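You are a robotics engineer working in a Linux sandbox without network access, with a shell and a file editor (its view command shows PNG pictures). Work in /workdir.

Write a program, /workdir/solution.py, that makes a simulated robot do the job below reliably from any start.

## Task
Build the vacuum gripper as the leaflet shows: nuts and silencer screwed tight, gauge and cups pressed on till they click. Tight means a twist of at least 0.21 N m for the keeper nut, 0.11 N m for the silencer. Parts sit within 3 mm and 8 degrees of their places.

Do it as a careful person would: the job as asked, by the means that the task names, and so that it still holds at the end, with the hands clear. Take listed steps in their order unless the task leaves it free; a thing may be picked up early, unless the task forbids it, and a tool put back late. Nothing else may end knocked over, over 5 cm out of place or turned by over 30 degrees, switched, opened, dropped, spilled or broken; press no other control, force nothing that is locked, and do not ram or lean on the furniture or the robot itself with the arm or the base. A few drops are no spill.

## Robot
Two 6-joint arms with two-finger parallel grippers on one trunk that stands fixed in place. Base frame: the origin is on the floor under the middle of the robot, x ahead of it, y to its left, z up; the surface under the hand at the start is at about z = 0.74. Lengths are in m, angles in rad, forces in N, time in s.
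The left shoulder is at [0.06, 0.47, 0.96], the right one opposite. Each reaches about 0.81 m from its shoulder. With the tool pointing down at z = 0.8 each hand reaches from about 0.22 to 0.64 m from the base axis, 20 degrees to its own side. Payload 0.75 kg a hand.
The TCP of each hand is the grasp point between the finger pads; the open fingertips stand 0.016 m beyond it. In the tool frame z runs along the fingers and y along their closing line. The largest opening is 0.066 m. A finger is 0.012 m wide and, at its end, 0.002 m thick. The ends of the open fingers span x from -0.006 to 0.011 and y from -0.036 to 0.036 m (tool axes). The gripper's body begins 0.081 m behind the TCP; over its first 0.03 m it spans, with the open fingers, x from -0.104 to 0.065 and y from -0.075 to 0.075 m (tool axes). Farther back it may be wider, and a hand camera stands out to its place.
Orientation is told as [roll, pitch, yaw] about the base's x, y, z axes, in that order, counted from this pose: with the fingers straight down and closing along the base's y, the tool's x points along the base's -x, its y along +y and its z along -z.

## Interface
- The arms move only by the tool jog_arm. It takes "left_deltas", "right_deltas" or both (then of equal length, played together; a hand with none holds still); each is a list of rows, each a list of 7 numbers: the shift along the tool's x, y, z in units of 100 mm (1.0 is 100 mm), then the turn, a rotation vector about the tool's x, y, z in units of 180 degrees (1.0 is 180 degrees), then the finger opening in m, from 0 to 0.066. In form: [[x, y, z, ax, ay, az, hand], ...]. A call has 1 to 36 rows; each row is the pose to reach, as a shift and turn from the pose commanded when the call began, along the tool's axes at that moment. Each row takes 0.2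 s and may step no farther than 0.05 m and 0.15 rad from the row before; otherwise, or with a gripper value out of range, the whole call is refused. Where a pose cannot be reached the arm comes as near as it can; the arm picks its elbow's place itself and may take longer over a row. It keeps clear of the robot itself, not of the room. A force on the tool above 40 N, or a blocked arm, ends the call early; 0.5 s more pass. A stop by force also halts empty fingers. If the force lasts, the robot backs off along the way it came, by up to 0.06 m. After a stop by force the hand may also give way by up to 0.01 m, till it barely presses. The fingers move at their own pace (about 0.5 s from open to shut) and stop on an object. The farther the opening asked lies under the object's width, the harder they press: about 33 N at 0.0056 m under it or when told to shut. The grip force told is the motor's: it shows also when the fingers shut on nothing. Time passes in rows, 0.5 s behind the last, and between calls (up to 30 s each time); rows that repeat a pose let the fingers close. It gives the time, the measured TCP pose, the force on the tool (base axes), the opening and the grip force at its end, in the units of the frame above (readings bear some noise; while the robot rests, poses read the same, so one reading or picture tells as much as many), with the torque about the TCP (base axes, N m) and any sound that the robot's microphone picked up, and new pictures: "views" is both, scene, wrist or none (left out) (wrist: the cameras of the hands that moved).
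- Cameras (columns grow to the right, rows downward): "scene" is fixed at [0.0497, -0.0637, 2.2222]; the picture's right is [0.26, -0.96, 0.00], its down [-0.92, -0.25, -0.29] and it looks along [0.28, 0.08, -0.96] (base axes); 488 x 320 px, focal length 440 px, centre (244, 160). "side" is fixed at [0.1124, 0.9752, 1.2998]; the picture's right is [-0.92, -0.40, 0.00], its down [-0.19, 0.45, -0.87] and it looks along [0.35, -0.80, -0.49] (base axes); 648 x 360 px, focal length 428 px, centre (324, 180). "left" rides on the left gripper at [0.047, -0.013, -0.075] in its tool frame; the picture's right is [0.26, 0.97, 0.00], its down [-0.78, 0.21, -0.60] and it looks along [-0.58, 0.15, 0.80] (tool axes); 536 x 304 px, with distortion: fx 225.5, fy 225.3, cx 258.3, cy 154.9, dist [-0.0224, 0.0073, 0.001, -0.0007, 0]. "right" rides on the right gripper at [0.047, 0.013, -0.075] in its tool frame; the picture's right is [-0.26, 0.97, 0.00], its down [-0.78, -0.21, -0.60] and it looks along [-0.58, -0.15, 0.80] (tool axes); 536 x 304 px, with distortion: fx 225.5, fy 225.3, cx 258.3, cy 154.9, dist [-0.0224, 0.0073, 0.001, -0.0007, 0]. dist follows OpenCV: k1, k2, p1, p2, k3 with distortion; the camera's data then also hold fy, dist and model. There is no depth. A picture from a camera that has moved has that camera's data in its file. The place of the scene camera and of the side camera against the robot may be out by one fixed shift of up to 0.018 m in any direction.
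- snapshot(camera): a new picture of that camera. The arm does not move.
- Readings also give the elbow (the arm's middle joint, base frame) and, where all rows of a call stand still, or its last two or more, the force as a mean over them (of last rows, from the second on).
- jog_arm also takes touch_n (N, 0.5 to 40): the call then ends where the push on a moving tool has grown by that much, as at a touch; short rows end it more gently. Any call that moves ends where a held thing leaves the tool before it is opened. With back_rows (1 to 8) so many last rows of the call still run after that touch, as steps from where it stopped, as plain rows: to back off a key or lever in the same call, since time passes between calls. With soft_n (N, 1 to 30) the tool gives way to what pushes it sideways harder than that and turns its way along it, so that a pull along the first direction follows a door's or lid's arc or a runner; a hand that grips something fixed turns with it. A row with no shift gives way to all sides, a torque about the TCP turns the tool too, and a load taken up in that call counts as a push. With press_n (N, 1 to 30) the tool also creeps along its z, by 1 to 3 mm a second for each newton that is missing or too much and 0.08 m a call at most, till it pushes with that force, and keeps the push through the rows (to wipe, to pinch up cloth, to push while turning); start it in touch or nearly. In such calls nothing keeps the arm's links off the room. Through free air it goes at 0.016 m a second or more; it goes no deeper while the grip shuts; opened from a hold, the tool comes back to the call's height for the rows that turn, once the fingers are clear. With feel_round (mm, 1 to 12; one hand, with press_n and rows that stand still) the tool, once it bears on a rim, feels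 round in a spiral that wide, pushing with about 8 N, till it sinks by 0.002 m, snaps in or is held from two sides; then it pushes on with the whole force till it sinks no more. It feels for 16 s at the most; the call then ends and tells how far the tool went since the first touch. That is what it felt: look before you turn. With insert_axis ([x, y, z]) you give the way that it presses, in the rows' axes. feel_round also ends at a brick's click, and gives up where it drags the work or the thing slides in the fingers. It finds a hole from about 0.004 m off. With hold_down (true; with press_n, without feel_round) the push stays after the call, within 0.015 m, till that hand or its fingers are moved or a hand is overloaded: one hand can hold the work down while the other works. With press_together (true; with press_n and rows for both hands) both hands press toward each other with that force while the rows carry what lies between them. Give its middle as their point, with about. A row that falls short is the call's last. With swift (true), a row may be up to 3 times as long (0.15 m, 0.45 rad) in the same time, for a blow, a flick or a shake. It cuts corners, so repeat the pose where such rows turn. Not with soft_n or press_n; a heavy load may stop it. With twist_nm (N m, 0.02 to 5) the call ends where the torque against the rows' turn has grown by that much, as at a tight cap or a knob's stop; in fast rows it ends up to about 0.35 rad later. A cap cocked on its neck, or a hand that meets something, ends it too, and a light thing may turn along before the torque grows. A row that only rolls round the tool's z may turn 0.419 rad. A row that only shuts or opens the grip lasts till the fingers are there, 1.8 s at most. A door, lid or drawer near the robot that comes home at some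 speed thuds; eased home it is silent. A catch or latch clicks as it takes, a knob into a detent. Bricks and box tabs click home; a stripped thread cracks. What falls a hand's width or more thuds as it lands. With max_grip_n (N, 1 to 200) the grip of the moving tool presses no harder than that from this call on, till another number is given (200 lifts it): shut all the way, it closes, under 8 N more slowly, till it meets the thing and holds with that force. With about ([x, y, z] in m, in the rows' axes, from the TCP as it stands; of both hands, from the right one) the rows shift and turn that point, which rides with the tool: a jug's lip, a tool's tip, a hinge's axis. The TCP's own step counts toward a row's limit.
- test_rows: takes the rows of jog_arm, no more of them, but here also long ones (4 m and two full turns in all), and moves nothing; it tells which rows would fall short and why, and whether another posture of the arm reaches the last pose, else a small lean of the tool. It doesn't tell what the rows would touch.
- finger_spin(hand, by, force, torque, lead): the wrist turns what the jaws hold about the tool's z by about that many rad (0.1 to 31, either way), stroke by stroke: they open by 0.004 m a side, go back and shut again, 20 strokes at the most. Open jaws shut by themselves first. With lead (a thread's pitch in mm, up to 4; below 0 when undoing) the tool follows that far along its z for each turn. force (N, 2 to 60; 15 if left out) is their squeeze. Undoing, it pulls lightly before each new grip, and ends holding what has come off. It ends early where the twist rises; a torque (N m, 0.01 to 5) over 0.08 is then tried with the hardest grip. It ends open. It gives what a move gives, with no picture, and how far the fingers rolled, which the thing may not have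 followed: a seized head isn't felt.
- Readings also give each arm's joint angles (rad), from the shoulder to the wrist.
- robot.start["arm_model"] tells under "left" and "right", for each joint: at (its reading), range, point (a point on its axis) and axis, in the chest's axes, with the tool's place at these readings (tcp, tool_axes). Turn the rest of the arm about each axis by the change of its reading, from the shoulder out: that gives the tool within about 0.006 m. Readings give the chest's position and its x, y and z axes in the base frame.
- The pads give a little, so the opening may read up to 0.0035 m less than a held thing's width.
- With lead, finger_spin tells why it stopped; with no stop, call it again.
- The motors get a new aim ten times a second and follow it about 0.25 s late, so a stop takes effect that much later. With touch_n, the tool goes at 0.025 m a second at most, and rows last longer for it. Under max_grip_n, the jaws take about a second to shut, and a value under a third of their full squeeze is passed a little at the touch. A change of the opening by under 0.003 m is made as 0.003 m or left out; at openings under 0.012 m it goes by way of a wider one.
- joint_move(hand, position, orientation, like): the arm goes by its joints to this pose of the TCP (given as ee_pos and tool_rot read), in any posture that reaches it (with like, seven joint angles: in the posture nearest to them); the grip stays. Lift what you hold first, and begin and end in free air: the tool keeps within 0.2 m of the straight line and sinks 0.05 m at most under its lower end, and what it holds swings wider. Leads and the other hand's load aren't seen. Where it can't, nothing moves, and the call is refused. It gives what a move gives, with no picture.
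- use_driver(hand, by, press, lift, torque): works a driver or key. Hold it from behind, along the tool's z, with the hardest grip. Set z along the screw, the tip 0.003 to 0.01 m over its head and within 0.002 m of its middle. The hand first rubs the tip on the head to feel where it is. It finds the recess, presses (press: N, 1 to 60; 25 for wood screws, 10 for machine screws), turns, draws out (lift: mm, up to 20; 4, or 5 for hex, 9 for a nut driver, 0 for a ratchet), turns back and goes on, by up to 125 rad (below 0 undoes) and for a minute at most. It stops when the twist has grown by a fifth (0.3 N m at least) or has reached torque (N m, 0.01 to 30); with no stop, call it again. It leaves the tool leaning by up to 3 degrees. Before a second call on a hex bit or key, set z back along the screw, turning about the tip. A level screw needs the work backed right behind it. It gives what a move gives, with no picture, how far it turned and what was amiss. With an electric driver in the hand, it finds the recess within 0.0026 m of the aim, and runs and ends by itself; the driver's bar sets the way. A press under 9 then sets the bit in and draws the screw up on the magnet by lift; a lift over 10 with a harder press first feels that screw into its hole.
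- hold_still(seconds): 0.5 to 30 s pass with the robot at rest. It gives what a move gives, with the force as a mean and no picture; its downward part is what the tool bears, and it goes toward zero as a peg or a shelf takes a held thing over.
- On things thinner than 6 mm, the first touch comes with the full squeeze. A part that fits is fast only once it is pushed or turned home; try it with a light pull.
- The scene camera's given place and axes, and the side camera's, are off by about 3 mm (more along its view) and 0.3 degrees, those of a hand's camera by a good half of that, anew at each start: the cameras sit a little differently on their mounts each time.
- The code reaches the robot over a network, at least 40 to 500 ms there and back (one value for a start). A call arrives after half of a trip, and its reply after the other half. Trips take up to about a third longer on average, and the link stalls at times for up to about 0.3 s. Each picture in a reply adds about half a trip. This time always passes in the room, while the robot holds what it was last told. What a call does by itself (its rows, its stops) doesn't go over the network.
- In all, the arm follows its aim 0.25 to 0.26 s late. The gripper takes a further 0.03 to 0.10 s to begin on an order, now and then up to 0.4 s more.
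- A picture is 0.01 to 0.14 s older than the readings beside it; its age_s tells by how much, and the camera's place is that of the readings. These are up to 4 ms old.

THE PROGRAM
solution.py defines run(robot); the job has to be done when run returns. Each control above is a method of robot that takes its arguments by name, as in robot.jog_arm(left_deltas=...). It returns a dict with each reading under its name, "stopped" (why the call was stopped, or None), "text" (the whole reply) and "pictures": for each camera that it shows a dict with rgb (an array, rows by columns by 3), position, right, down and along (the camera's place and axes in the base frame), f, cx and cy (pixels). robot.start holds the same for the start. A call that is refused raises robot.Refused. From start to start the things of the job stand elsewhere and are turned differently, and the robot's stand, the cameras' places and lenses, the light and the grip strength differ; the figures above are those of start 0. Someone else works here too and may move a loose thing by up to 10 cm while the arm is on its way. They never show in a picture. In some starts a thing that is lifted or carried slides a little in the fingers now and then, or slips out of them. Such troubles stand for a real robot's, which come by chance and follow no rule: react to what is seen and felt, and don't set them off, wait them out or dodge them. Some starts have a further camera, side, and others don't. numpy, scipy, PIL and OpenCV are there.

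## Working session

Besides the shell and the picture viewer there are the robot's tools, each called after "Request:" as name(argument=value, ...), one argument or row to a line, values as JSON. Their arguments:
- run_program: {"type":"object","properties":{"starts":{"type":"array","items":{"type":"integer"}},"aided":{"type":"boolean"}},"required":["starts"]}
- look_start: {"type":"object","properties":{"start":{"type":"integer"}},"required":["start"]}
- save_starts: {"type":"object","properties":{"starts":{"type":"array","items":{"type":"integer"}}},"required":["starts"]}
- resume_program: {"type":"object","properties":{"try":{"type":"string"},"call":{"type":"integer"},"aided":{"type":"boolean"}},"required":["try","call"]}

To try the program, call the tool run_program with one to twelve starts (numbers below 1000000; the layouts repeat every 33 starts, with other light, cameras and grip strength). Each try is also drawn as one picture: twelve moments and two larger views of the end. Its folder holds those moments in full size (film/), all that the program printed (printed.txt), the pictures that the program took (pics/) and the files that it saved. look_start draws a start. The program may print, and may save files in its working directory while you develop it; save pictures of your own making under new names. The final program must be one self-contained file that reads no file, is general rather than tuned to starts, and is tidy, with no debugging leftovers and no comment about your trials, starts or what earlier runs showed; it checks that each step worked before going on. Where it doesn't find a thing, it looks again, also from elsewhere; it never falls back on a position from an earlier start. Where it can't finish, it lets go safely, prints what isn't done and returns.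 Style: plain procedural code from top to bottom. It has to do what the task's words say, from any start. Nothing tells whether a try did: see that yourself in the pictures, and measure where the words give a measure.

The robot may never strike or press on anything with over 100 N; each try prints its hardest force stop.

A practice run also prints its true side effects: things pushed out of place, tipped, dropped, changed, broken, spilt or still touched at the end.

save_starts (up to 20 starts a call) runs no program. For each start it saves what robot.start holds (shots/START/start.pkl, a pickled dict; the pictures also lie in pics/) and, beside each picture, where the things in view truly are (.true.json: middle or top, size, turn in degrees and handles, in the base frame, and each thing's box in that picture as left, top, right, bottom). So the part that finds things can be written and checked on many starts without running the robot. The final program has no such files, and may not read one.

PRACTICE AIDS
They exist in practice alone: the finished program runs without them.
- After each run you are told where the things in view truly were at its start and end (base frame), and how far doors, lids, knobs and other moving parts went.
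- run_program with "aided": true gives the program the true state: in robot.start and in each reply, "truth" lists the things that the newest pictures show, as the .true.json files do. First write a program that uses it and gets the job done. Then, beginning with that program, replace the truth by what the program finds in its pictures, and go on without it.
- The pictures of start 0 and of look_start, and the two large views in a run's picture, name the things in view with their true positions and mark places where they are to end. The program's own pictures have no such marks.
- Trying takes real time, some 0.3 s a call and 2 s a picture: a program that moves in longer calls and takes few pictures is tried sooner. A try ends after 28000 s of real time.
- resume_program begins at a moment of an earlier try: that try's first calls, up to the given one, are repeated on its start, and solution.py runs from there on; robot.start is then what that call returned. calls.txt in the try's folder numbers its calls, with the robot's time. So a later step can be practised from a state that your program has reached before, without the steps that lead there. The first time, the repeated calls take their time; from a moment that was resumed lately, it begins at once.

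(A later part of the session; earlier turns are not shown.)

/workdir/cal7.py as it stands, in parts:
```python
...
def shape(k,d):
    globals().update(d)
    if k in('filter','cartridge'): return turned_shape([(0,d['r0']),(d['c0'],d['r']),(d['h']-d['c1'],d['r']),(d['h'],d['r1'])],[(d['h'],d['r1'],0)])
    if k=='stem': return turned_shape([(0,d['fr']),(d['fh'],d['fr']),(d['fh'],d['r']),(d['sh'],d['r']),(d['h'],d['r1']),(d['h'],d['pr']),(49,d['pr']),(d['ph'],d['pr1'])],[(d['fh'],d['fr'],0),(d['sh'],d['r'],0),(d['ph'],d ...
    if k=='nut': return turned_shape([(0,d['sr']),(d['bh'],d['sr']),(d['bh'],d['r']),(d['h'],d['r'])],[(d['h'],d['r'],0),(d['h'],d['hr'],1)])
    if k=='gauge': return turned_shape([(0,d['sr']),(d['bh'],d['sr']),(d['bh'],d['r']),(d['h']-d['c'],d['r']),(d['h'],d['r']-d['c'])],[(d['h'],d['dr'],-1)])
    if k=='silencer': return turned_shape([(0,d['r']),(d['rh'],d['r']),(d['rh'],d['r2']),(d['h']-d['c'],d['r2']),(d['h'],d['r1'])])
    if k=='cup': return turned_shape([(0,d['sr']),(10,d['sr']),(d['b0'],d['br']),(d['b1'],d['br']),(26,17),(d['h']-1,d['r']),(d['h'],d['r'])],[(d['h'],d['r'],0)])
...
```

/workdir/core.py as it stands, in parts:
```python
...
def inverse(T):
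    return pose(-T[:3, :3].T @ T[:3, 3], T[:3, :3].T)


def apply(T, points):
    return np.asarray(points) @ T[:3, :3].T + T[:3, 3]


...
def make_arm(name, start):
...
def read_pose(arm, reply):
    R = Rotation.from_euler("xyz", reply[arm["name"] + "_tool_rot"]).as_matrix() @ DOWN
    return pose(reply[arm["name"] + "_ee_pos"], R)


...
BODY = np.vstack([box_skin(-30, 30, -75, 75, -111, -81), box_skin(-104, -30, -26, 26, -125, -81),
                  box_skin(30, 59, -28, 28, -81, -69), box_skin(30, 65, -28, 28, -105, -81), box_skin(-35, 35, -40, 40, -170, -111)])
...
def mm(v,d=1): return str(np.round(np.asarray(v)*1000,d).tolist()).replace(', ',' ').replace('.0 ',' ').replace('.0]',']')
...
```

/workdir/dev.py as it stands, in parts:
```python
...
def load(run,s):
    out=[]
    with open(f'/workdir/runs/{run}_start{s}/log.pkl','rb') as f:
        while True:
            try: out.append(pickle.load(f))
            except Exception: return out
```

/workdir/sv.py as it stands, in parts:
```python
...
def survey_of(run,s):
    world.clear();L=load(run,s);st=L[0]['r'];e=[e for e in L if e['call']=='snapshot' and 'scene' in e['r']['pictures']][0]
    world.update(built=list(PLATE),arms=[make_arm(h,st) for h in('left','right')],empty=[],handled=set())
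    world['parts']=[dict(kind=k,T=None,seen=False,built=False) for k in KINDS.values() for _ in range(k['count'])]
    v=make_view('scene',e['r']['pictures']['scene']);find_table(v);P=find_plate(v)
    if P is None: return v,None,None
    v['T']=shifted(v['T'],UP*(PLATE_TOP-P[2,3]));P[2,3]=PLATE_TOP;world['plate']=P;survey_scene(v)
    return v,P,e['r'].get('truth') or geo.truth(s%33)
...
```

View /workdir/runs/023_start126/film.png

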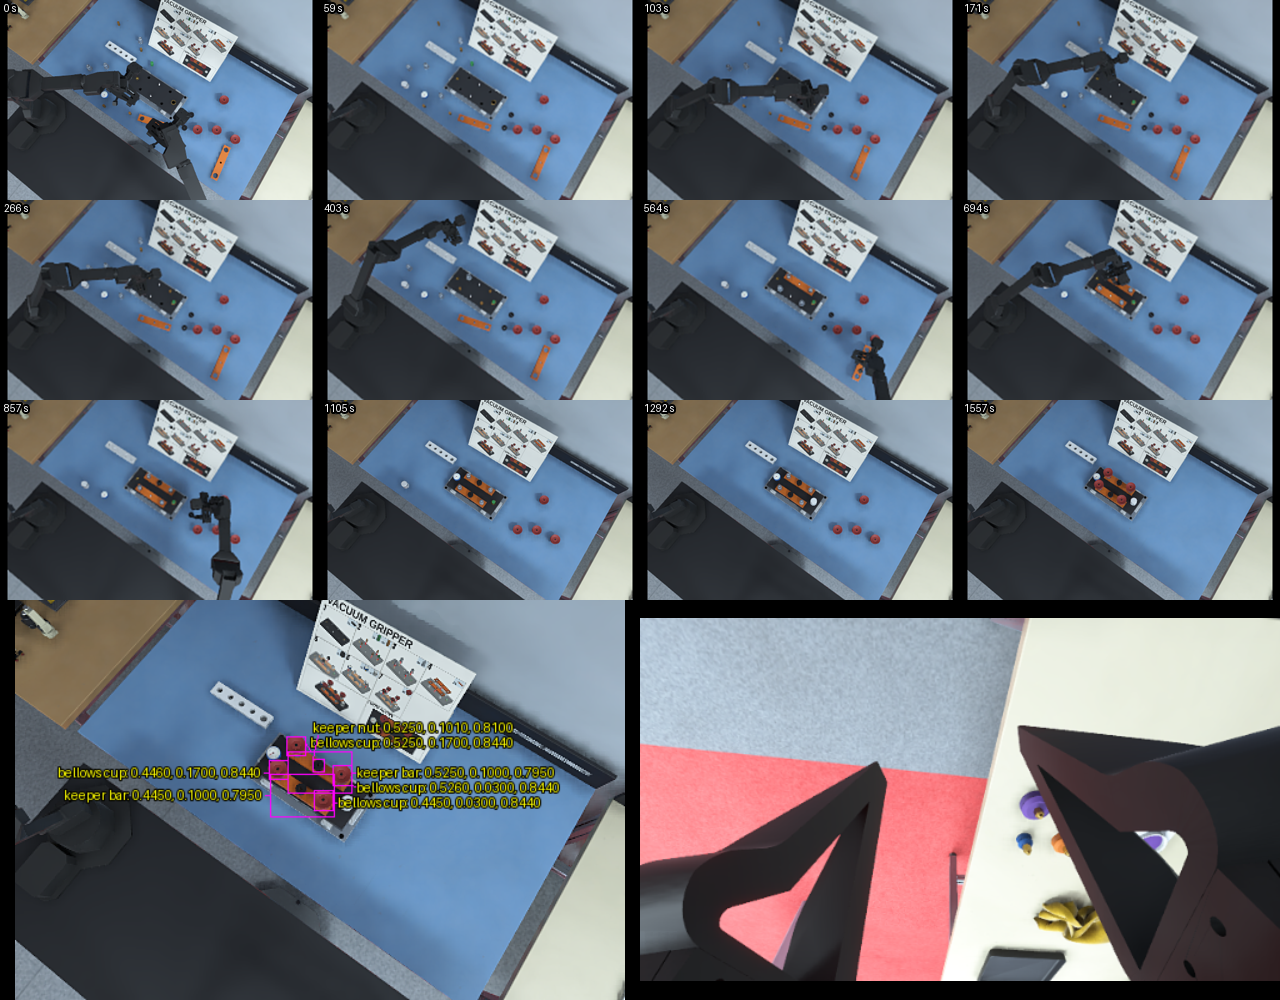

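```bash
cd /workdir && sed -n '/offer/,/BUILT cart/p' runs/023_start125/notes.txt | sed '/BUILT cart/q' | grep -E "press|entered|SEATED|TOP" | cut -c1-125 | cut -d'#' -f2-; echo; grep -E "scene filter|PLAN|GONE filter" runs/023_start127/notes.txt | head -22 | cut -c1-130; grep -E "scene (sil|gauge|nut)|GONE" runs/023_start125/notes.txt | cut -c1-100 | tail -22
```

```text
50 entered 14.5 18.0 F [-10.0, 12.0, 1.0] M [0.14, 0.17, 0.0] op 16.3 
51 entered 14.5 15.7 F [5.0, -5.0, 8.0] M [0.34, 0.29, 0.0] op 16.3 
52 press 3.0 h 16.2 d [0.3 -0.3 -0][-6 -7 0] F [-3.0, 4.0, 2.0] M [-0.26, -0.23, -0.04] op 16.3 
53 press 5.8 h 14.9 d [-0 0.1 -0][-3 -4 0] F [3.0, -6.0, 6.0] M [0.0, 0.1, 0.04] op 16.3 
54 press 7.0 h 14.6 d [-1.2 -0.4 -0][-1 -4 -2] F [-0.0, 1.0, 6.0] M [-0.17, -0.25, 0.03] op 16.3 
55 press 9.9 h 15.2 d [-0.1 0.2 -0][-1 -3 0] F [-4.0, 5.0, 9.0] M [-0.34, -0.26, 0.05] op 16.3 
56 press 13.4 h 15.7 d [-0.5 -0.1 -0][-2 -1 -1] F [-1.0, -0.0, 11.0] M [-0.37, -0.3, -0.03] op 16.3 
57 press 16.0 h 9.2 d [-2 2.2 0][10 7 -2] F [9.0, -12.0, 16.0] M [0.08, 0.2, 0.01] op 16.7 
58 press 15.0 h 9.8 d [-2.1 2 0][8 9 -4] F [-8.0, 11.0, 16.0] M [-0.05, -0.09, 0.01] op 16.7 
59 press 16.0 h 8.4 d [-2.4 2 0][9 11 -4] F [-10.0, 13.0, 19.0] M [0.08, 0.02, 0.02] op 16.7 
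60 press 16.0 h 7.1 d [-1.2 1.2 0][15 12 -5] F [-10.0, 12.0, 20.0] M [-0.04, 0.05, -0.01] op 16.7 
61 press 16.0 h 6.5 d [-1.1 0.6 0][20 14 -5] F [-14.0, 18.0, 21.0] M [0.0, 0.04, -0.02] op 16.7 
62 press 16.0 h 6.1 d [-0.1 0.4 0][17 10 -1] F [-7.0, 7.0, 19.0] M [0.31, 0.25, 0.0] op 16.7 
63 press 16.0 h 6.1 d [0.4 -0.4 0][14 7 -2] F [-3.0, 3.0, 18.0] M [0.23, 0.14, -0.02] op 16.3 
64 press 16.0 h 4.7 d [0.2 -0.1 0][14 10 -3] F [-2.0, 2.0, 18.0] M [0.24, 0.16, 0.0] op 16.3 
65 press 16.0 h 4.8 d [0.3 -0.3 0][13 10 -3] F [-4.0, 4.0, 18.0] M [0.25, 0.27, 0.02] op 16.3 
66 press 16.0 h 2.2 d [0.6 -0.6 0][13 6 -2] F [2.0, -3.0, 16.0] M [0.19, 0.16, 0.01] op 16.3 
67 press 15.9 h 0.2 d [0.5 -0.4 0][12 8 -4] F [4.0, -5.0, 16.0] M [0.16, 0.11, 0.0] op 16.3 
71 SEATED cartridge [0.2 -0.1 6.8] TRUE [485 -68] foot 781.0 tilt 0 yaw 41.0
74 press 6.0 h 7.2 d [-0 0.1 -0][-2 -4 -1] F [3.0, -5.0, 8.0] M [0.09, 0.04, 0.01] op 0.0 
75 press 9.1 h 7.1 d [-0.6 0.4 0][1 1 -0] F [-1.0, 1.0, 10.0] M [-0.27, -0.13, 0.01] op 0.0 
76 press 12.5 h 5.8 d [-0.8 0.6 0][2 2 -0] F [-3.0, 2.0, 14.0] M [-0.1, -0.02, 0.04] op 0.0 
77 press 13.6 h 6.1 d [-0.1 1.1 0][9 0 -1] F [-8.0, 10.0, 15.0] M [-0.18, -0.05, -0.02] op 0.0 
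78 press 17.5 h 5.6 d [-0 1.4 0][10 -1 -1] F [5.0, -5.0, 20.0] M [0.2, 0.17, 0.01] op 0.0 
79 press 19.4 h 3.4 d [-0.5 2 0][13 1 -1] F [-1.0, 2.0, 22.0] M [-0.19, -0.15, -0.01] op 0.0 
80 press 19.7 h 4.7 d [0.1 1.2 0][13 3 0] F [-8.0, 10.0, 21.0] M [-0.23, -0.09, 0.0] op 0.0 
81 press 24.2 h 2.7 d [-0.1 1.6 0][16 8 -6] F [-6.0, 8.0, 23.0] M [-0.3, -0.24, 0.05] op 0.0 
82 press 24.7 h 2.6 d [-1.1 1 0][16 8 -6] F [-2.0, 2.0, 26.0] M [0.1, 0.15, 0.01] op 0.0 
83 press 29.6 h 2.6 d [-0.9 1.1 0][18 7 -7] F [-2.0, 2.0, 29.0] M [-0.05, 0.07, -0.01] op 0.0 
84 press 31.0 h 2.6 d [-0.7 0.9 0][17 12 -1] F [0.0, -0.0, 30.0] M [0.03, 0.14, -0.05] op 0.0 
85 press 31.0 h 2.6 d [0.1 1.6 0][19 10 -4] F [3.0, -4.0, 31.0] M [0.13, 0.12, 0.07] op 0.0 
86 TOP 3.1 False
89 SEATED cartridge [-0.2 -0 1.9] TRUE [485 -67] foot 776.0 tilt 3 yaw 41.0

  10/11 #4 scene filter 0.81 [605 151 740] 1.0
  10/11 #4 scene filter 0.77 [647 278 740] 1.0
  10/11 #4 scene filter 0.71 [868 -111 740] 1.0
  10/11 #4 scene filter 0.69 [861 250 740] 1.0
  65/59 #24 scene filter 0.77 [602 159 740] 1.0
  65/59 #24 scene filter 0.76 [644 286 740] 1.0
  65/59 #24 scene filter 0.72 [857 258 740] 1.0
  65/59 #24 scene filter 0.68 [863 -107 740] 1.0
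  65/61 #24 PLAN cartridge [0 -118] right False 2.34 lean 25 from [591 -79 740] to [580 -500 740]
  98/91 #40 PLAN cartridge [0 -118] left True 1.66 lean 35 from [509 348 740] to [482 -69 774]
 188/190 #97 scene filter 0.77 [644 286 740] 1.0
 188/190 #97 scene filter 0.77 [602 159 740] 1.0
 188/190 #97 scene filter 0.70 [857 259 740] 1.0
 188/190 #97 scene filter 0.70 [863 -106 740] 1.0
 188/191 #97 PLAN filter [40 70] left True 0.66 lean 20 from [644 286 740] to [523 119 772]
 258/309 #150 PLAN filter [40 -70] left True 1.71 lean 30 from [602 159 740] to [522 -21 772]
 320/421 #199 GONE filter [857 259 755]
 320/421 #199 GONE filter [863 -106 755]
 330/434 #202 scene filter 0.60 [861 -66 740] 1.0
 330/434 #202 scene filter 0.57 [459 494 740] 1.0
 330/434 #202 PLAN filter [-40 70] left True 0.4 lean 0 from [459 494 740] to [442 120 772]
 400/549 #254 GONE filter [861 -66 755]
 166/176 #92 scene gauge 0.97 [490 446 740] 1.0
 166/176 #92 scene silencer 0.95 [787 364 740] 1.0
 460/656 #300 scene nut 0.90 [578 -308 740] 1.0
 460/656 #300 scene nut 0.89 [724 -238 740] 1.0
 460/656 #300 scene gauge 0.97 [490 446 740] 1.0
 460/656 #300 scene silencer 0.94 [787 364 740] 1.0
 672/1025 #429 scene nut 0.89 [578 -309 740] 1.0
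 672/1025 #429 scene nut 0.87 [724 -238 740] 1.0
 672/1025 #429 scene gauge 0.97 [490 446 740] 1.0
 672/1025 #429 scene silencer 0.94 [787 364 740] 1.0
 841/1379 #514 scene nut 0.90 [724 -238 740] 1.0
 841/1379 #514 scene nut 0.88 [578 -308 740] 1.0
 841/1379 #514 scene gauge 0.97 [490 446 740] 1.0
 841/1379 #514 scene silencer 0.94 [787 364 740] 1.0
 892/1440 #533 GONE nut [282 -122 749]
 903/1454 #536 scene nut 0.89 [287 -176 740] 1.0
 903/1454 #536 scene nut 0.89 [724 -238 740] 1.0
 903/1454 #536 scene gauge 0.97 [490 446 740] 1.0
 903/1454 #536 scene silencer 0.94 [787 364 740] 1.0
1461/3692 #733 scene gauge 0.97 [490 446 740] 1.0
1461/3692 #733 scene silencer 0.94 [787 364 740] 1.0
1521/3858 #767 scene silencer 0.94 [787 364 740] 1.0
```

```bash
cd /workdir && cat > q.py <<'E'
from dev import *
import geo
L=load('023',125)
names=set()
for e in L:
    for t in e['r'].get('truth') or []: names.add(t['name'])
print(names, max(len(e['r'].get('truth') or []) for e in L))
for e in L[:6]:
    print([ (t['name'],t['centre']) for t in e['r'].get('truth') or [] if 'sil' in t['name'] or 'gauge' in t['name']])
st=L[0]['r'];A=[make_arm(h,st) for h in('left','right')];print([a['shoulder'] for a in A],A[0]['tool'],A[0]['range'])
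E
python q.py; cat geo.py | head -20; python sv.py 021,022,023 | cut -c1-220
```

```text
{'bronze filter', 'keeper bar', 'cup stem', 'bellows cup', 'keeper nut', 'ejector cartridge'} 16
[]
[]
[]
[]
[]
[]
[array([0.06, 0.47, 0.96]), array([ 0.06, -0.47,  0.96])] 0.1998117113684781 [[-3.05433  3.05433]
 [-1.81514  1.22173]
 [ 0.03491  3.10669]
 [-3.05433  3.05433]
 [-1.8326   2.19911]
 [-3.05433  3.05433]]
import numpy as np,cv2,pickle,json
def load(s): return pickle.load(open(f'/workdir/shots/{s}/start.pkl','rb'))
def ray(p,u,v):
    x=np.array([[[u,v]]],float)
    K=np.array([[p['f'],0,p['cx']],[0,p.get('fy',p['f']),p['cy']],[0,0,1]])
    n=cv2.undistortPoints(x,K,np.array(p.get('dist',np.zeros(5)),float))[0,0]
    d=n[0]*np.array(p['right'])+n[1]*np.array(p['down'])+np.array(p['along'])
    return np.array(p['position']),d/np.linalg.norm(d)
def onz(p,u,v,z):
    o,d=ray(p,u,v);return o+d*(z-o[2])/d[2]
def tri(rs):
    A=np.zeros((3,3));b=np.zeros(3)
    for o,d in rs:
        M=np.eye(3)-np.outer(d,d);A+=M;b+=M@o
    return np.linalg.solve(A,b)
def proj(p,X):
    X=np.atleast_2d(X)-np.array(p['position'])
    x=X@np.array(p['right']);y=X@np.array(p['down']);z=X@np.array(p['along'])
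    x=x/z;y=y/z
    if 'dist' in p:
110 2.2s [430 44] yaw -0.3 furn 16 err 3.9 low lying lost
111 2.8s [391 -10] yaw -0.1 furn 16 err 3.3 low lying lost
112 2.3s [440 52] yaw -0.2 furn 16 err 3.6 low lying lost
113 2.3s [485 4] yaw 0.2 furn 16 err 4.6 low lying lost
114 1.8s [481 13] yaw -0.0 furn 16 err 4.1 low lying lost
115 1.9s [482 94] yaw 0.2 furn 16 err 4.4 low lying lost
116 1.8s [486 96] yaw 0.1 furn 16 err 5.5 low lying lost tilt:filter
117 1.8s [533 -2] yaw 0.1 furn 16 err 7.0 low lying lost tilt:filter
118 1.8s [430 55] yaw 0.1 furn 16 err 10.0 low nut0.42 lying nut lost tilt:nut
119 1.8s [491 -9] yaw -0.4 furn 16 err 4.4 low lying lost
120 1.8s [429 48] yaw -0.1 furn 16 err 3.7 low lying lost
121 1.7s [441 -53] yaw -0.1 furn 16 err 3.1 low lying lost
122 2.8s [474 -111] yaw -0.0 furn 16 err 2.9 low lying lost
123 2.7s [466 47] yaw 0.0 furn 16 err 2.9 low lying lost bar miss:bar(hid)
124 2.7s [489 4] yaw 0.0 furn 16 err 3.6 low lying lost
125 3.0s [492 50] yaw 0.4 furn 16 err 4.7 low lying lost
126 2.7s [495 90] yaw 0.2 furn 16 err 4.5 low lying lost
127 1.8s [487 41] yaw -0.0 furn 16 err 3.6 low lying lost miss:filter(hid) miss:filter(hid)
128 1.9s [489 97] yaw 0.6 furn 16 err 6.4 low lying lost
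129 2.9s [491 99] yaw -0.2 furn 16 err 2.4 low lying lost
130 2.7s [437 56] yaw 0.0 furn 16 err 3.7 low lying lost
```

```bash
cd /workdir && python - <<'E'
import cv2,numpy as np
ims=[cv2.imread(f'v/s{s}.jpg')[0:520,60:900] for s in (127,123)]
cv2.imwrite('v/m.jpg',np.hstack(ims),[1,88])
E
```

```text
(no output)
```

View /workdir/v/m.jpg

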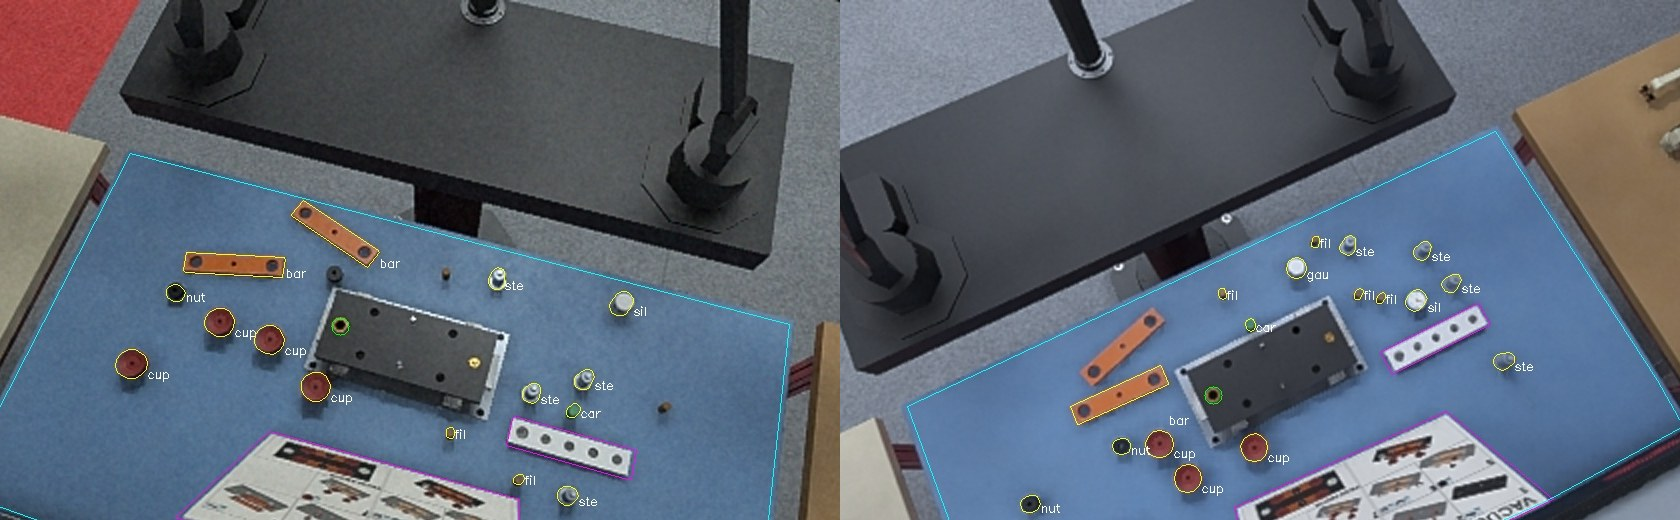

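```bash
cd /workdir && cat > q.py <<'E'
from sv import *
L=load('023',125)
last=None
for e in L:
    for n,T,seen,*_ in e['parts']:
        if n=='silencer' and T is not None and (last is None or np.abs(T-last).max()>1e-4): last=T;print(e['n'],mm(T[:3,3]),seen,mm(np.linalg.norm(T[:2,3]-[0.06,0.47])))
v,P,tr=survey_of('021',121)
for s in range(110,131):
    v,P,tr=survey_of('021' if s<122 else '022' if s<125 else '023',s)
    F=np.array(world['furniture']);pts=world['covers'][0][0];c=(pts[0]+pts[2])/2
    far=sorted([(min(np.linalg.norm(p['T'][:2,3]-a['shoulder'][:2]) for a in world['arms']),p['kind']['name']) for p in world['parts'] if p['T'] is not None])[::-1][:2]
    print(s,'leaf',mm(apply(inverse(P),c)[:2],0),'w %.0f yaw %.0f'%(1000*np.linalg.norm(pts[0]-pts[2]),math.degrees(math.atan2(F[1,3],F[1,2]))),[(round(1000*r),n) for r,n in far])
E
python q.py; python - <<'E'
import cv2,numpy as np
ims=[cv2.imread(f'/workdir/v/s{s}.jpg') for s in (127,125)]
print([i.shape for i in ims])
h=min(i.shape[0] for i in ims)
cv2.imwrite('/workdir/v/m.jpg',cv2.resize(np.hstack([i[:h] for i in ims]),None,fx=0.7,fy=0.7,interpolation=cv2.INTER_AREA),[1,88])
E
```

```text
4 [790.3 358.3 740] False 738.8
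24 [786.7 363.7 740] False 734.4
769 [816 349.9 756] True 765.4
110 leaf [172 4] w 433 yaw 1 [(666, 'cartridge'), (615, 'stem')]
111 leaf [196 16] w 427 yaw -1 [(639, 'stem'), (601, 'filter')]
112 leaf [214 79] w 408 yaw -6 [(694, 'stem'), (641, 'nut')]
113 leaf [193 -33] w 387 yaw 9 [(679, 'filter'), (670, 'filter')]
114 leaf [196 94] w 421 yaw 2 [(689, 'stem'), (644, 'cup')]
115 leaf [206 -46] w 420 yaw 6 [(678, 'cup'), (676, 'silencer')]
116 leaf [149 41] w 431 yaw -3 [(685, 'cup'), (622, 'stem')]
117 leaf [193 110] w 422 yaw -5 [(699, 'cup'), (684, 'stem')]
118 leaf [175 33] w 430 yaw -1 [(594, 'nut'), (581, 'filter')]
119 leaf [212 16] w 427 yaw 0 [(735, 'silencer'), (717, 'filter')]
120 leaf [194 1] w 425 yaw 3 [(648, 'cup'), (634, 'filter')]
121 leaf [197 -56] w 425 yaw -3 [(659, 'cup'), (657, 'stem')]
122 leaf [186 23] w 429 yaw 6 [(618, 'cartridge'), (617, 'cup')]
123 leaf [202 43] w 428 yaw -3 [(671, 'cup'), (595, 'cup')]
124 leaf [194 44] w 428 yaw -4 [(729, 'cup'), (688, 'filter')]
125 leaf [177 -6] w 424 yaw 2 [(739, 'silencer'), (703, 'nut')]
126 leaf [215 -3] w 424 yaw 2 [(664, 'filter'), (654, 'stem')]
127 leaf [193 32] w 430 yaw 1 [(887, 'nut'), (884, 'filter')]
128 leaf [205 -16] w 426 yaw -6 [(649, 'cup'), (646, 'gauge')]
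129 leaf [211 -3] w 428 yaw -5 [(690, 'cup'), (659, 'cup')]
130 leaf [163 -29] w 427 yaw -2 [(673, 'stem'), (568, 'cup')]
[(640, 976, 3), (640, 976, 3)]
```

View /workdir/v/m.jpg

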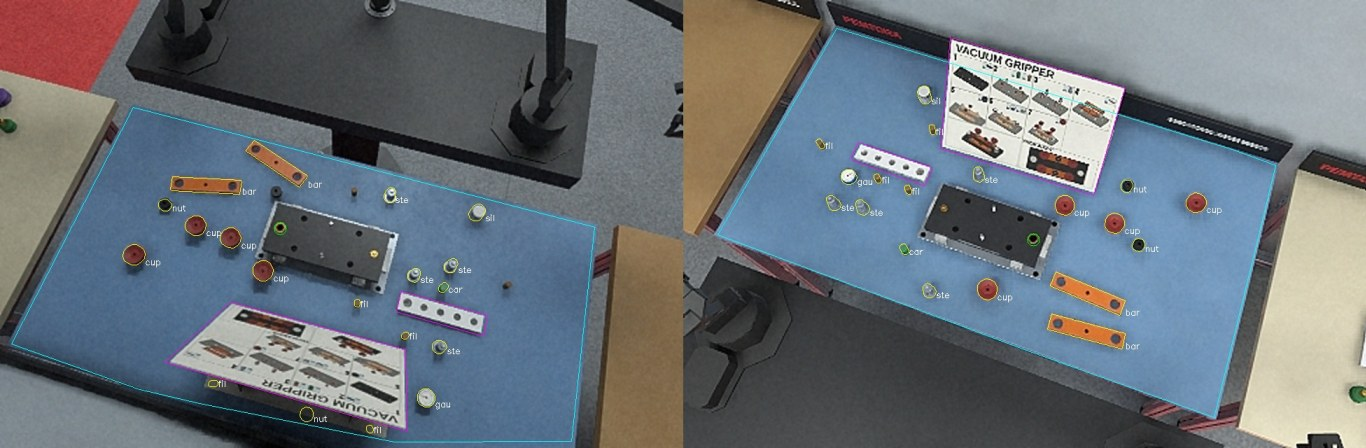

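```bash
cd /workdir && tail -12 runs/023_start125/notes.txt | cut -c1-120; ls runs/023_start125/*.jpg | tail -2; grep -B4 "GONE nut" runs/023_start125/notes.txt | cut -c1-140;  python - <<'E'
import cv2,numpy as np,glob
F=sorted(glob.glob('/workdir/runs/023_start125/*.jpg'))
pick=[F[-1]]+[f for f in F if '0533' in f][:1]
cv2.imwrite('/workdir/v/m.jpg',cv2.resize(np.hstack([cv2.imread(f) for f in pick]),None,fx=0.7,fy=0.7,interpolation=cv2.INTER_AREA),[1,88])
E
```

```text
1532/3871 #769   part silencer m0.62 n46 s1 c0.85 up0.00
1532/3871 #769 TROUBLE no silencer is found that can be taken
1542/3885 #772 scene cup 0.96 [731 -412 740] 1.0
1542/3885 #772 scene cup 0.96 [608 -104 740] 1.0
1542/3885 #772 scene cup 0.96 [605 -237 740] 1.0
1542/3885 #772 scene cup 0.96 [336 -2 740] 1.0
1542/3885 #772 TROUBLE no silencer is found that can be taken
1542/3892 #773 scene cup 0.96 [731 -412 740] 1.0
1542/3892 #773 scene cup 0.96 [336 -2 740] 1.0
1542/3892 #773 scene cup 0.96 [608 -104 740] 1.0
1542/3892 #773 scene cup 0.95 [606 -237 740] 1.0
1542/3892 #773 TROUBLE no silencer is found that can be taken
runs/023_start125/0764_part.jpg
runs/023_start125/0769_part.jpg
 876/1426 #530   part nut m0.65 n81 s1 c0.76 up1.00
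 876/1427 #530 PLAN nut [40 0] left True 0.93 lean 25 from [282 -122 739] to [525 57 801]
 892/1440 #533   part nut m0.10 n12 s5 c-0.02 up1.00
 892/1440 #533   part nut none None None
 892/1440 #533 GONE nut [282 -122 749]
```

View /workdir/v/m.jpg

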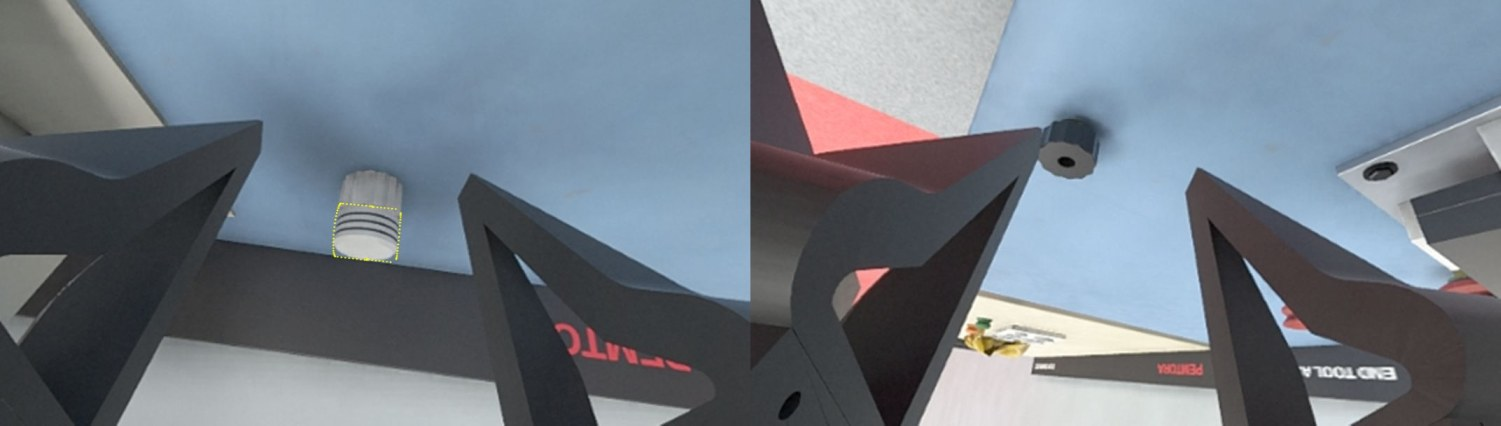

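```bash
cd /workdir && for s in 125 126 128 129 130; do grep -E "turned|  at " runs/023_start$s/notes.txt | awk '/turned/{if($0~/stopped/){printf "[%s/%s tot %s Mz %s] ", $4,$6,$8,$16; st=1} } / at /{if(st){printf "z%s; ", $6; st=0}}'; echo; done; sed -n '/^ 5[23][0-9]\//,/^ 7[56][0-9]\//p' runs/023_start130/notes.txt | grep -vE "scene (cup|nut|gauge|sil)|press|held" | cut -d'#' -f2- | cut -c1-135 | head -70
```

```text
[1.01/2.09 tot 30.3 Mz -0.29]] z0.1]; [0.24/2.09 tot 31.1 Mz -0.26]] z-0.6]; [0.25/2.09 tot 31.9 Mz -0.33]] z-0.2]; [0.29/0.50 tot 32.4 Mz -0.2]] z0.3]; [0.74/3.80 tot 31.1 Mz -0.33]] z0.5]; [0.26/0.50 tot 31.3 Mz -0.32]] z0.5]; 
[1.00/2.79 tot 31.7 Mz -0.38]] z-0.6]; [0.11/0.50 tot 31.8 Mz -0.26]] z-0.3]; [1.65/3.80 tot 32.0 Mz -0.29]] z-0.2]; [0.09/0.50 tot 32.1 Mz -0.25]] z-0.1]; [0.35/1.40 tot 17.1 Mz -0.26]] z0.7]; [-0.00/0.50 tot 17.1 Mz -0.05]] z0.7]; 
[2.48/2.79 tot 30.4 Mz -0.53]] z-0.2]; [0.42/0.50 tot 30.8 Mz -0.36]] z0.1]; [1.50/3.80 tot 31.9 Mz -0.36]] z-0.2]; [0.02/0.50 tot 31.9 Mz -0.23]] z-0.2]; [0.30/2.09 tot 17.1 Mz -0.27]] z-0]; [0.12/0.50 tot 17.3 Mz -0.12]] z-0.4]; 
[2.32/2.79 tot 30.2 Mz -0.57]] z0.3]; [0.21/0.50 tot 30.4 Mz -0.45]] z0.2]; [1.26/3.80 tot 31.6 Mz -0.31]] z0.4]; [0.29/0.50 tot 31.9 Mz -0.22]] z0.4]; [0.94/2.09 tot 17.6 Mz -0.21]] z0.8]; [0.39/0.50 tot 18.0 Mz -0.07]] z0.4]; 
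[0.19/2.79 tot 30.9 Mz -0.35]] z-0.4]; [0.19/0.50 tot 31.3 Mz -0.19]] z-0.3]; [0.21/3.80 tot 30.5 Mz -0.3]] z-0.5]; [0.13/0.50 tot 30.9 Mz -0.1]] z-0.4]; [3.70/3.80 tot 15.1 Mz -0.25]] z0.6]; [0.04/0.50 tot 15.1 Mz -0.24]] z0.4]; 
411 offer m0.58 n90 s1 miss [-0.1 0.1 -20] turn [-2 -2 -0] TRUE [395 -20] foot 806.0 tilt 1 yaw 155.0
412 entered 12.0 11.3 F [2.0, -2.0, 2.0] M [0.18, 0.16, 0.02] op 20.3 
413 entered 2.0 2.8 F [1.0, -2.0, 2.0] M [0.22, 0.13, -0.05] op 20.3 
419   part stem m0.74 n158 s1 c0.60 up1.00
419 SEATED stem [0.2 0.3 0.4] TRUE [395 -20] foot 786.0 tilt 0 yaw 155.0
419 BUILT stem [-40 -70]
422 scene bar 0.98 [451 -427 740] 1.0
422 scene bar 0.91 [251 -280 740] 1.0
422 PLAN bar [40 0] right True 2.56 lean 30 from [451 -427 740] to [475 50 789]
424   part bar m0.88 n119 s7 c0.65 up1.00
424 TROUBLE the bar has moved
427 scene bar 0.90 [251 -280 740] 1.0
427 PLAN bar [40 0] right True 2.59 lean 30 from [439 -429 740] to [475 50 789]
429   part bar m0.89 n119 s1 c0.65 up1.00
429 approach bar miss [-1.6 -1.2 -47.5] turn 13.0 off [0 0.1 0.4]
431   part bar m0.89 n149 s5 c0.70 up1.00
431 approach bar miss [0.1 -1.4 -18] turn 20.0 off [-0.3 -1.3 0.5]
433   part bar m0.87 n184 s1 c0.69 up1.00
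433 approach bar miss [0.8 -0.9 1.2] turn 24.0 off [-1 -1.4 0.9]
435   part bar m0.88 n183 s0 c0.67 up1.00
435 approach bar miss [-0.1 -0.2 0.2] turn 26.0 off [-0.9 -1.4 0.8]
436 closed 35.5
440 offer m0.61 n63 s6 miss [-2.4 -1 -65.9] turn [-2 3 -1] TRUE [478 50] foot 855.0 tilt 0 yaw -89.0
442 offer m0.73 n77 s1 miss [-0.9 0.2 -44.3] turn [33 4 3] TRUE [476 51] foot 831.0 tilt 2 yaw -89.0
444 offer m0.71 n75 s3 miss [-0.3 -1.1 -43.6] turn [9 -7 -6] TRUE [476 51] foot 832.0 tilt 1 yaw -89.0
446 offer m0.75 n84 s5 miss [0.6 0.3 -44.6] turn [-0 -1 2] TRUE [475 49] foot 834.0 tilt 0 yaw -89.0
448 offer m0.74 n82 s1 miss [0.2 0 -45.1] turn [-4 4 1] TRUE [475 50] foot 834.0 tilt 0 yaw -89.0
450 offer m0.74 n86 s2 miss [-0.7 -0.4 -41.1] turn [-12 12 9] TRUE [476 51] foot 829.0 tilt 1 yaw -90.0
452 offer m0.71 n77 s3 miss [0.5 0.8 -37.5] turn [-8 8 10] TRUE [474 50] foot 826.0 tilt 1 yaw -90.0
454 offer m0.72 n85 s3 miss [0.9 -1.1 -40.2] turn [-11 10 6] TRUE [475 51] foot 828.0 tilt 1 yaw -90.0
456 offer m0.75 n88 s2 miss [-0.6 -0.9 -40.1] turn [-18 15 2] TRUE [476 50] foot 828.0 tilt 1 yaw -90.0
458 offer m0.72 n83 s3 miss [-0.5 -0.8 -39.7] turn [-18 14 3] TRUE [476 50] foot 828.0 tilt 1 yaw -90.0
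459 entered 31.0 32.5 F [6.0, 5.0, 0.0] M [-0.2, 0.11, 0.09] op 35.3 
460 entered 2.0 15.3 F [-6.0, -10.0, 15.0] M [-0.2, 0.36, 0.28] op 35.3 
477   part bar m0.85 n89 s1 c0.61 up1.00
477 SEATED bar [-0.2 -0.5 0.6] TRUE [475 50] foot 790.0 tilt 0 yaw -90.0
477 BUILT bar [40 0]
477 PLAN bar [-40 0] right True 2.12 lean 20 from [251 -280 740] to [396 50 790]
479   part bar m0.53 n71 s15 c0.67 up1.00
479 TROUBLE the bar has moved
482 PLAN bar [-40 0] right True 3.13 lean 10 from [239 -265 739] to [396 50 790]
484   part bar m0.36 n73 s5 c0.64 up1.00
484   part bar m0.36 n72 s3 c0.64 up1.00
484 GONE bar [239 -265 744]
484 TROUBLE the bar is not as it was seen
487 scene bar 0.87 [234 -184 740] 1.0
487 PLAN bar [-40 0] right True 3.54 lean 5 from [234 -184 740] to [396 50 790]
489   part bar m0.84 n143 s5 c0.83 up1.00
489 approach bar miss [-9 -6.8 -46.8] turn 14.0 off [-5.4 -7.7 -0.7]
491   part bar m0.79 n168 s2 c0.82 up1.00
491 approach bar miss [-1.2 0.1 -17.2] turn 18.0 off [-5.8 -8.7 0]
493   part bar m0.77 n169 s0 c0.81 up1.00
493 approach bar miss [-0.3 -0.4 -11.1] turn 18.0 off [-6 -8.5 0.5]
495   part bar m0.80 n176 s0 c0.81 up1.00
495 approach bar miss [0.1 -0 -10.7] turn 17.0 off [-5.6 -8.1 0.9]
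497   part bar m0.79 n176 s1 c0.81 up1.00
497 approach bar miss [0.4 0.3 -9.7] turn 16.0 off [-6.1 -8.9 0.5]
499   part bar m0.78 n175 s1 c0.81 up1.00
499 approach bar miss [0.7 0.5 -9.2] turn 16.0 off [-5.5 -8.3 0.9]
501   part bar m0.80 n181 s2 c0.81 up1.00
501 approach bar miss [0.9 0.7 -9.2] turn 15.0 off [-6.1 -9.2 0]
503 closed 0.0
503 TROUBLE the fingers did not close on the bar
507 scene bar 0.85 [246 -181 740] 1.0
507 PLAN bar [-40 0] right True 1.84 lean 20 from [246 -181 740] to [396 50 790]
509   part bar m0.88 n118 s6 c0.56 up1.00
509 approach bar miss [-11.6 -10.5 -49.8] turn 14.0 off [-4.7 -9.5 -1.2]
511   part bar m0.89 n137 s3 c0.67 up1.00
511 approach bar miss [1.7 -0 -15.9] turn 15.0 off [-4.8 -10.8 -1.2]
513   part bar m0.89 n145 s2 c0.65 up1.00
```

```bash
cd /workdir && cat > q.py <<'E'
from dev import *
L=load('023',130);A={h:make_arm(h,L[0]['r']) for h in('left','right')}
for e in L[490:502:2]:
    r=e['r'];T=read_pose(A['right'],r);P=apply(T,BODY);k=np.argsort(P[:,2]+3*np.maximum(0,P[:,0]-0.17))[0]
    print(e['n'],mm(T[:3,3]),np.round(r['right_tool_rot'],2),r['right_force'],mm(P[k]),[l for l in r['text'].split('\n') if ':' not in l[:22] or 'short' in l or 'note' in l][:3])
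print(L[494]['r']['text'][:300]); print([k for k in L[494]['r']])
E
python q.py | cut -c1-420;  sed -n '/^ 70[0-9]\//,/BUILT/p' runs/023_start130/notes.txt | sed '/BUILT/q' | grep -vE "scene (cup|nut|gauge|sil)|held|  part" | cut -d'#' -f2- | cut -c1-125 | awk '!/press/ || NR%4==0' | head -40
```

```text
513 TROUBLE the bar has moved
516 PLAN bar [-40 0] right True 2.2 lean 15 from [241 -192 739] to [396 50 790]
518 approach bar miss [-2.2 2.1 -44.7] turn 17.0 off [0.5 1.8 0.7]
520 approach bar miss [-0.3 -0.6 -17.6] turn 23.0 off [0.2 1.3 0.4]
522 approach bar miss [-0 -0.2 -0.1] turn 26.0 off [0.7 1.6 1.2]
523 closed 35.5
527 offer m0.74 n132 s2 miss [-2.9 -2.4 -69.6] turn [-3 4 4] TRUE [399 54] foot 859.0 tilt 0 yaw -90.0
529 offer m0.76 n150 s5 miss [0.5 3 -36.3] turn [4 -1 1] TRUE [394 48] foot 825.0 tilt 0 yaw -90.0
531 offer m0.79 n150 s7 miss [-0.3 0.2 -43.2] turn [2 -0 -5] TRUE [395 51] foot 833.0 tilt 0 yaw -89.0
532 entered 31.0 34.9 F [-1.0, -4.0, 8.0] M [-0.23, 0.1, 0.0] op 35.5 
533 entered 2.0 34.3 F [-6.0, -10.0, 29.0] M [-0.41, 0.51, 0.19] op 35.5 
534 press 3.0 h 32.4 d [-1.2 -2 0][1 1 -2] F [0.0, 1.0, -3.0] M [0.31, -0.16, -0.07] op 35.5 
535 NOT IN
538 offer m0.73 n142 s4 miss [-0.8 -0.7 -67.4] turn [3 6 6] TRUE [396 51] foot 856.0 tilt 2 yaw -90.0
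540 offer m0.77 n143 s1 miss [-0.3 0.1 -44.2] turn [8 8 8] TRUE [396 51] foot 833.0 tilt 2 yaw -90.0
542 offer m0.76 n133 s1 miss [1.2 0.4 -37.7] turn [11 6 9] TRUE [394 50] foot 826.0 tilt 2 yaw -90.0
544 offer m0.76 n136 s2 miss [0.5 1.1 -39.1] turn [18 1 5] TRUE [395 50] foot 827.0 tilt 2 yaw -90.0
546 offer m0.76 n139 s1 miss [-0.2 -0 -38.8] turn [20 0 3] TRUE [396 51] foot 826.0 tilt 2 yaw -90.0
547 entered 31.0 35.9 F [3.0, 3.0, 2.0] M [-0.18, 0.12, 0.05] op 35.5 
548 press 3.0 h 32.0 d [-0.6 -1.4 -0][-2 1 -3] F [9.0, 11.0, -1.0] M [-0.01, -0.12, 0.04] op 35.5 
552 press 1.4 h 20.8 d [0.9 0.6 -0][-2 0 -0] F [3.0, 4.0, 2.0] M [-0.18, 0.1, 0.04] op 35.5 
556 press 1.0 h 9.9 d [0.4 0.1 -0][-5 3 -1] F [-9.0, -15.0, 0.0] M [-0.07, 0.08, 0.04] op 35.5 
560 press 2.5 h -1.4 d [-0.4 0.4 -0][-3 0 -3] F [4.0, 3.0, 7.0] M [-0.17, -0.02, 0.05] op 35.5 
564 SEATED bar [-0.1 -0.7 0.9] TRUE [395 51] foot 790.0 tilt 0 yaw -90.0
564 BUILT bar [-40 0]Traceback (most recent call last):
  File "/workdir/q.py", line 4, in <module>
    r=e['r'];T=read_pose(A['right'],r);P=apply(T,BODY);k=np.argsort(P[:,2]+3*np.maximum(0,P[:,0]-0.17))[0]
               ~~~~~~~~~^^^^^^^^^^^^^^
  File "/workdir/core.py", line 113, in read_pose
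    R = Rotation.from_euler("xyz", reply[arm["name"] + "_tool_rot"]).as_matrix() @ DOWN
                                   ~~~~~^^^^^^^^^^^^^^^^^^^^^^^^^^^
KeyError: 'right_tool_rot'
```

```bash
cd /workdir && sed -i 's/L\[490:502:2\]/L[489:502:2]/; s/L\[494\]/L[495]/g' q.py && python q.py | cut -c1-420; grep -n "^ *49[24]" runs/023_start130/calls.txt | cut -c1-200
```

```text
489 [242.2 -218.3 774] [-0.03 -0.06  1.78] [2.0, 1.5, 3.9] [169.7 -248.6 852.1] ["right joints allow a turn about the tool's z of: [3.84, -2.094]"]
491 [241.1 -217.7 768] [-0.03 -0.06  1.78] [1.0, 1.6, 3.6] [168.6 -248.1 846.1] ["right hand out of reach, approached as far as the arm can: row 2 (row 2: the arm would meet the robot's body; short by 0.006 m and 0.0 rad)", "right joints allow a turn about the tool's z of: [0.524, -2.094]"]
493 [240.8 -218.1 767.7] [-0.03 -0.06  1.78] [1.9, 1.2, 4.2] [168.5 -248.5 846] ["right hand out of reach, approached as far as the arm can: row 1 (row 1: the arm would meet the robot's body; short by 0.006 m and 0.0 rad)", "right joints allow a turn about the tool's z of: [0.524, -2.094]"]
495 [240.3 -218.7 766.4] [-0.03 -0.06  1.78] [1.0, 0.5, 3.9] [170 -258.7 844.1] ["right hand out of reach, approached as far as the arm can: row 1 (row 1: the arm would meet the robot's body; short by 0.005 m and 0.0 rad)", "right joints allow a turn about the tool's z of: [2.443, 0.0]"]
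497 [240 -218.9 766.1] [-0.02 -0.06  1.78] [0.6, 0.1, 3.0] [169.8 -258.8 844] ["right hand out of reach, approached as far as the arm can: row 1 (row 1: the arm would meet the robot's body; short by 0.005 m and 0.0 rad)", "right joints allow a turn about the tool's z of: [2.443, 0.0]"]
499 [239.8 -219 765.9] [-0.02 -0.06  1.78] [0.8, -0.4, 4.0] [169.6 -258.9 843.8] ["right hand out of reach, approached as far as the arm can: row 1 (row 1: the arm would meet the robot's body; short by 0.005 m and 0.0 rad)", "right joints allow a turn about the tool's z of: [2.443, 0.0]"]
501 [239.6 -219 765.8] [-0.02 -0.06  1.78] [0.2, -0.1, 2.9] [169.4 -258.9 843.7] ["right hand out of reach, approached as far as the arm can: row 1 (row 1: the arm would meet the robot's body; short by 0.004 m and 0.0 rad)", "right joints allow a turn about the tool's z of: [2.443, 0.0]"]
time_s: 670.9
left_ee_pos: [0.1414, 0.6754, 1.0614]
left_tool_rot: [-0.012, -0.011, 1.253]
left_force: [-0.3, 0.5, -0.5]
left_ft_torque: [0.01, 0.07, 0.04]
left_opening: 0.0293
left_grasp_force: 0.0
left_joint angles: [-1.204, -0.464, 0.0, 2.014, 0.012, 1.581, 0.049]
left_elbow: [0.0311, 0.3941, 1.2
['stopped', 'text', 'time_s', 'left_ee_pos', 'left_tool_rot', 'left_force', 'left_ft_torque', 'left_opening', 'left_grasp_force', 'left_joint angles', 'left_elbow', 'right_ee_pos', 'right_tool_rot', 'right_force', 'right_ft_torque', 'right_opening', 'right_grasp_force', 'right_joint angles', 'right_elbow', 'right hand out of reach, approached as far as the arm can', "right joints allow a turn about the tool's z of", 
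492:492 667.9 s snapshot
494:494 669.5 s snapshot
```

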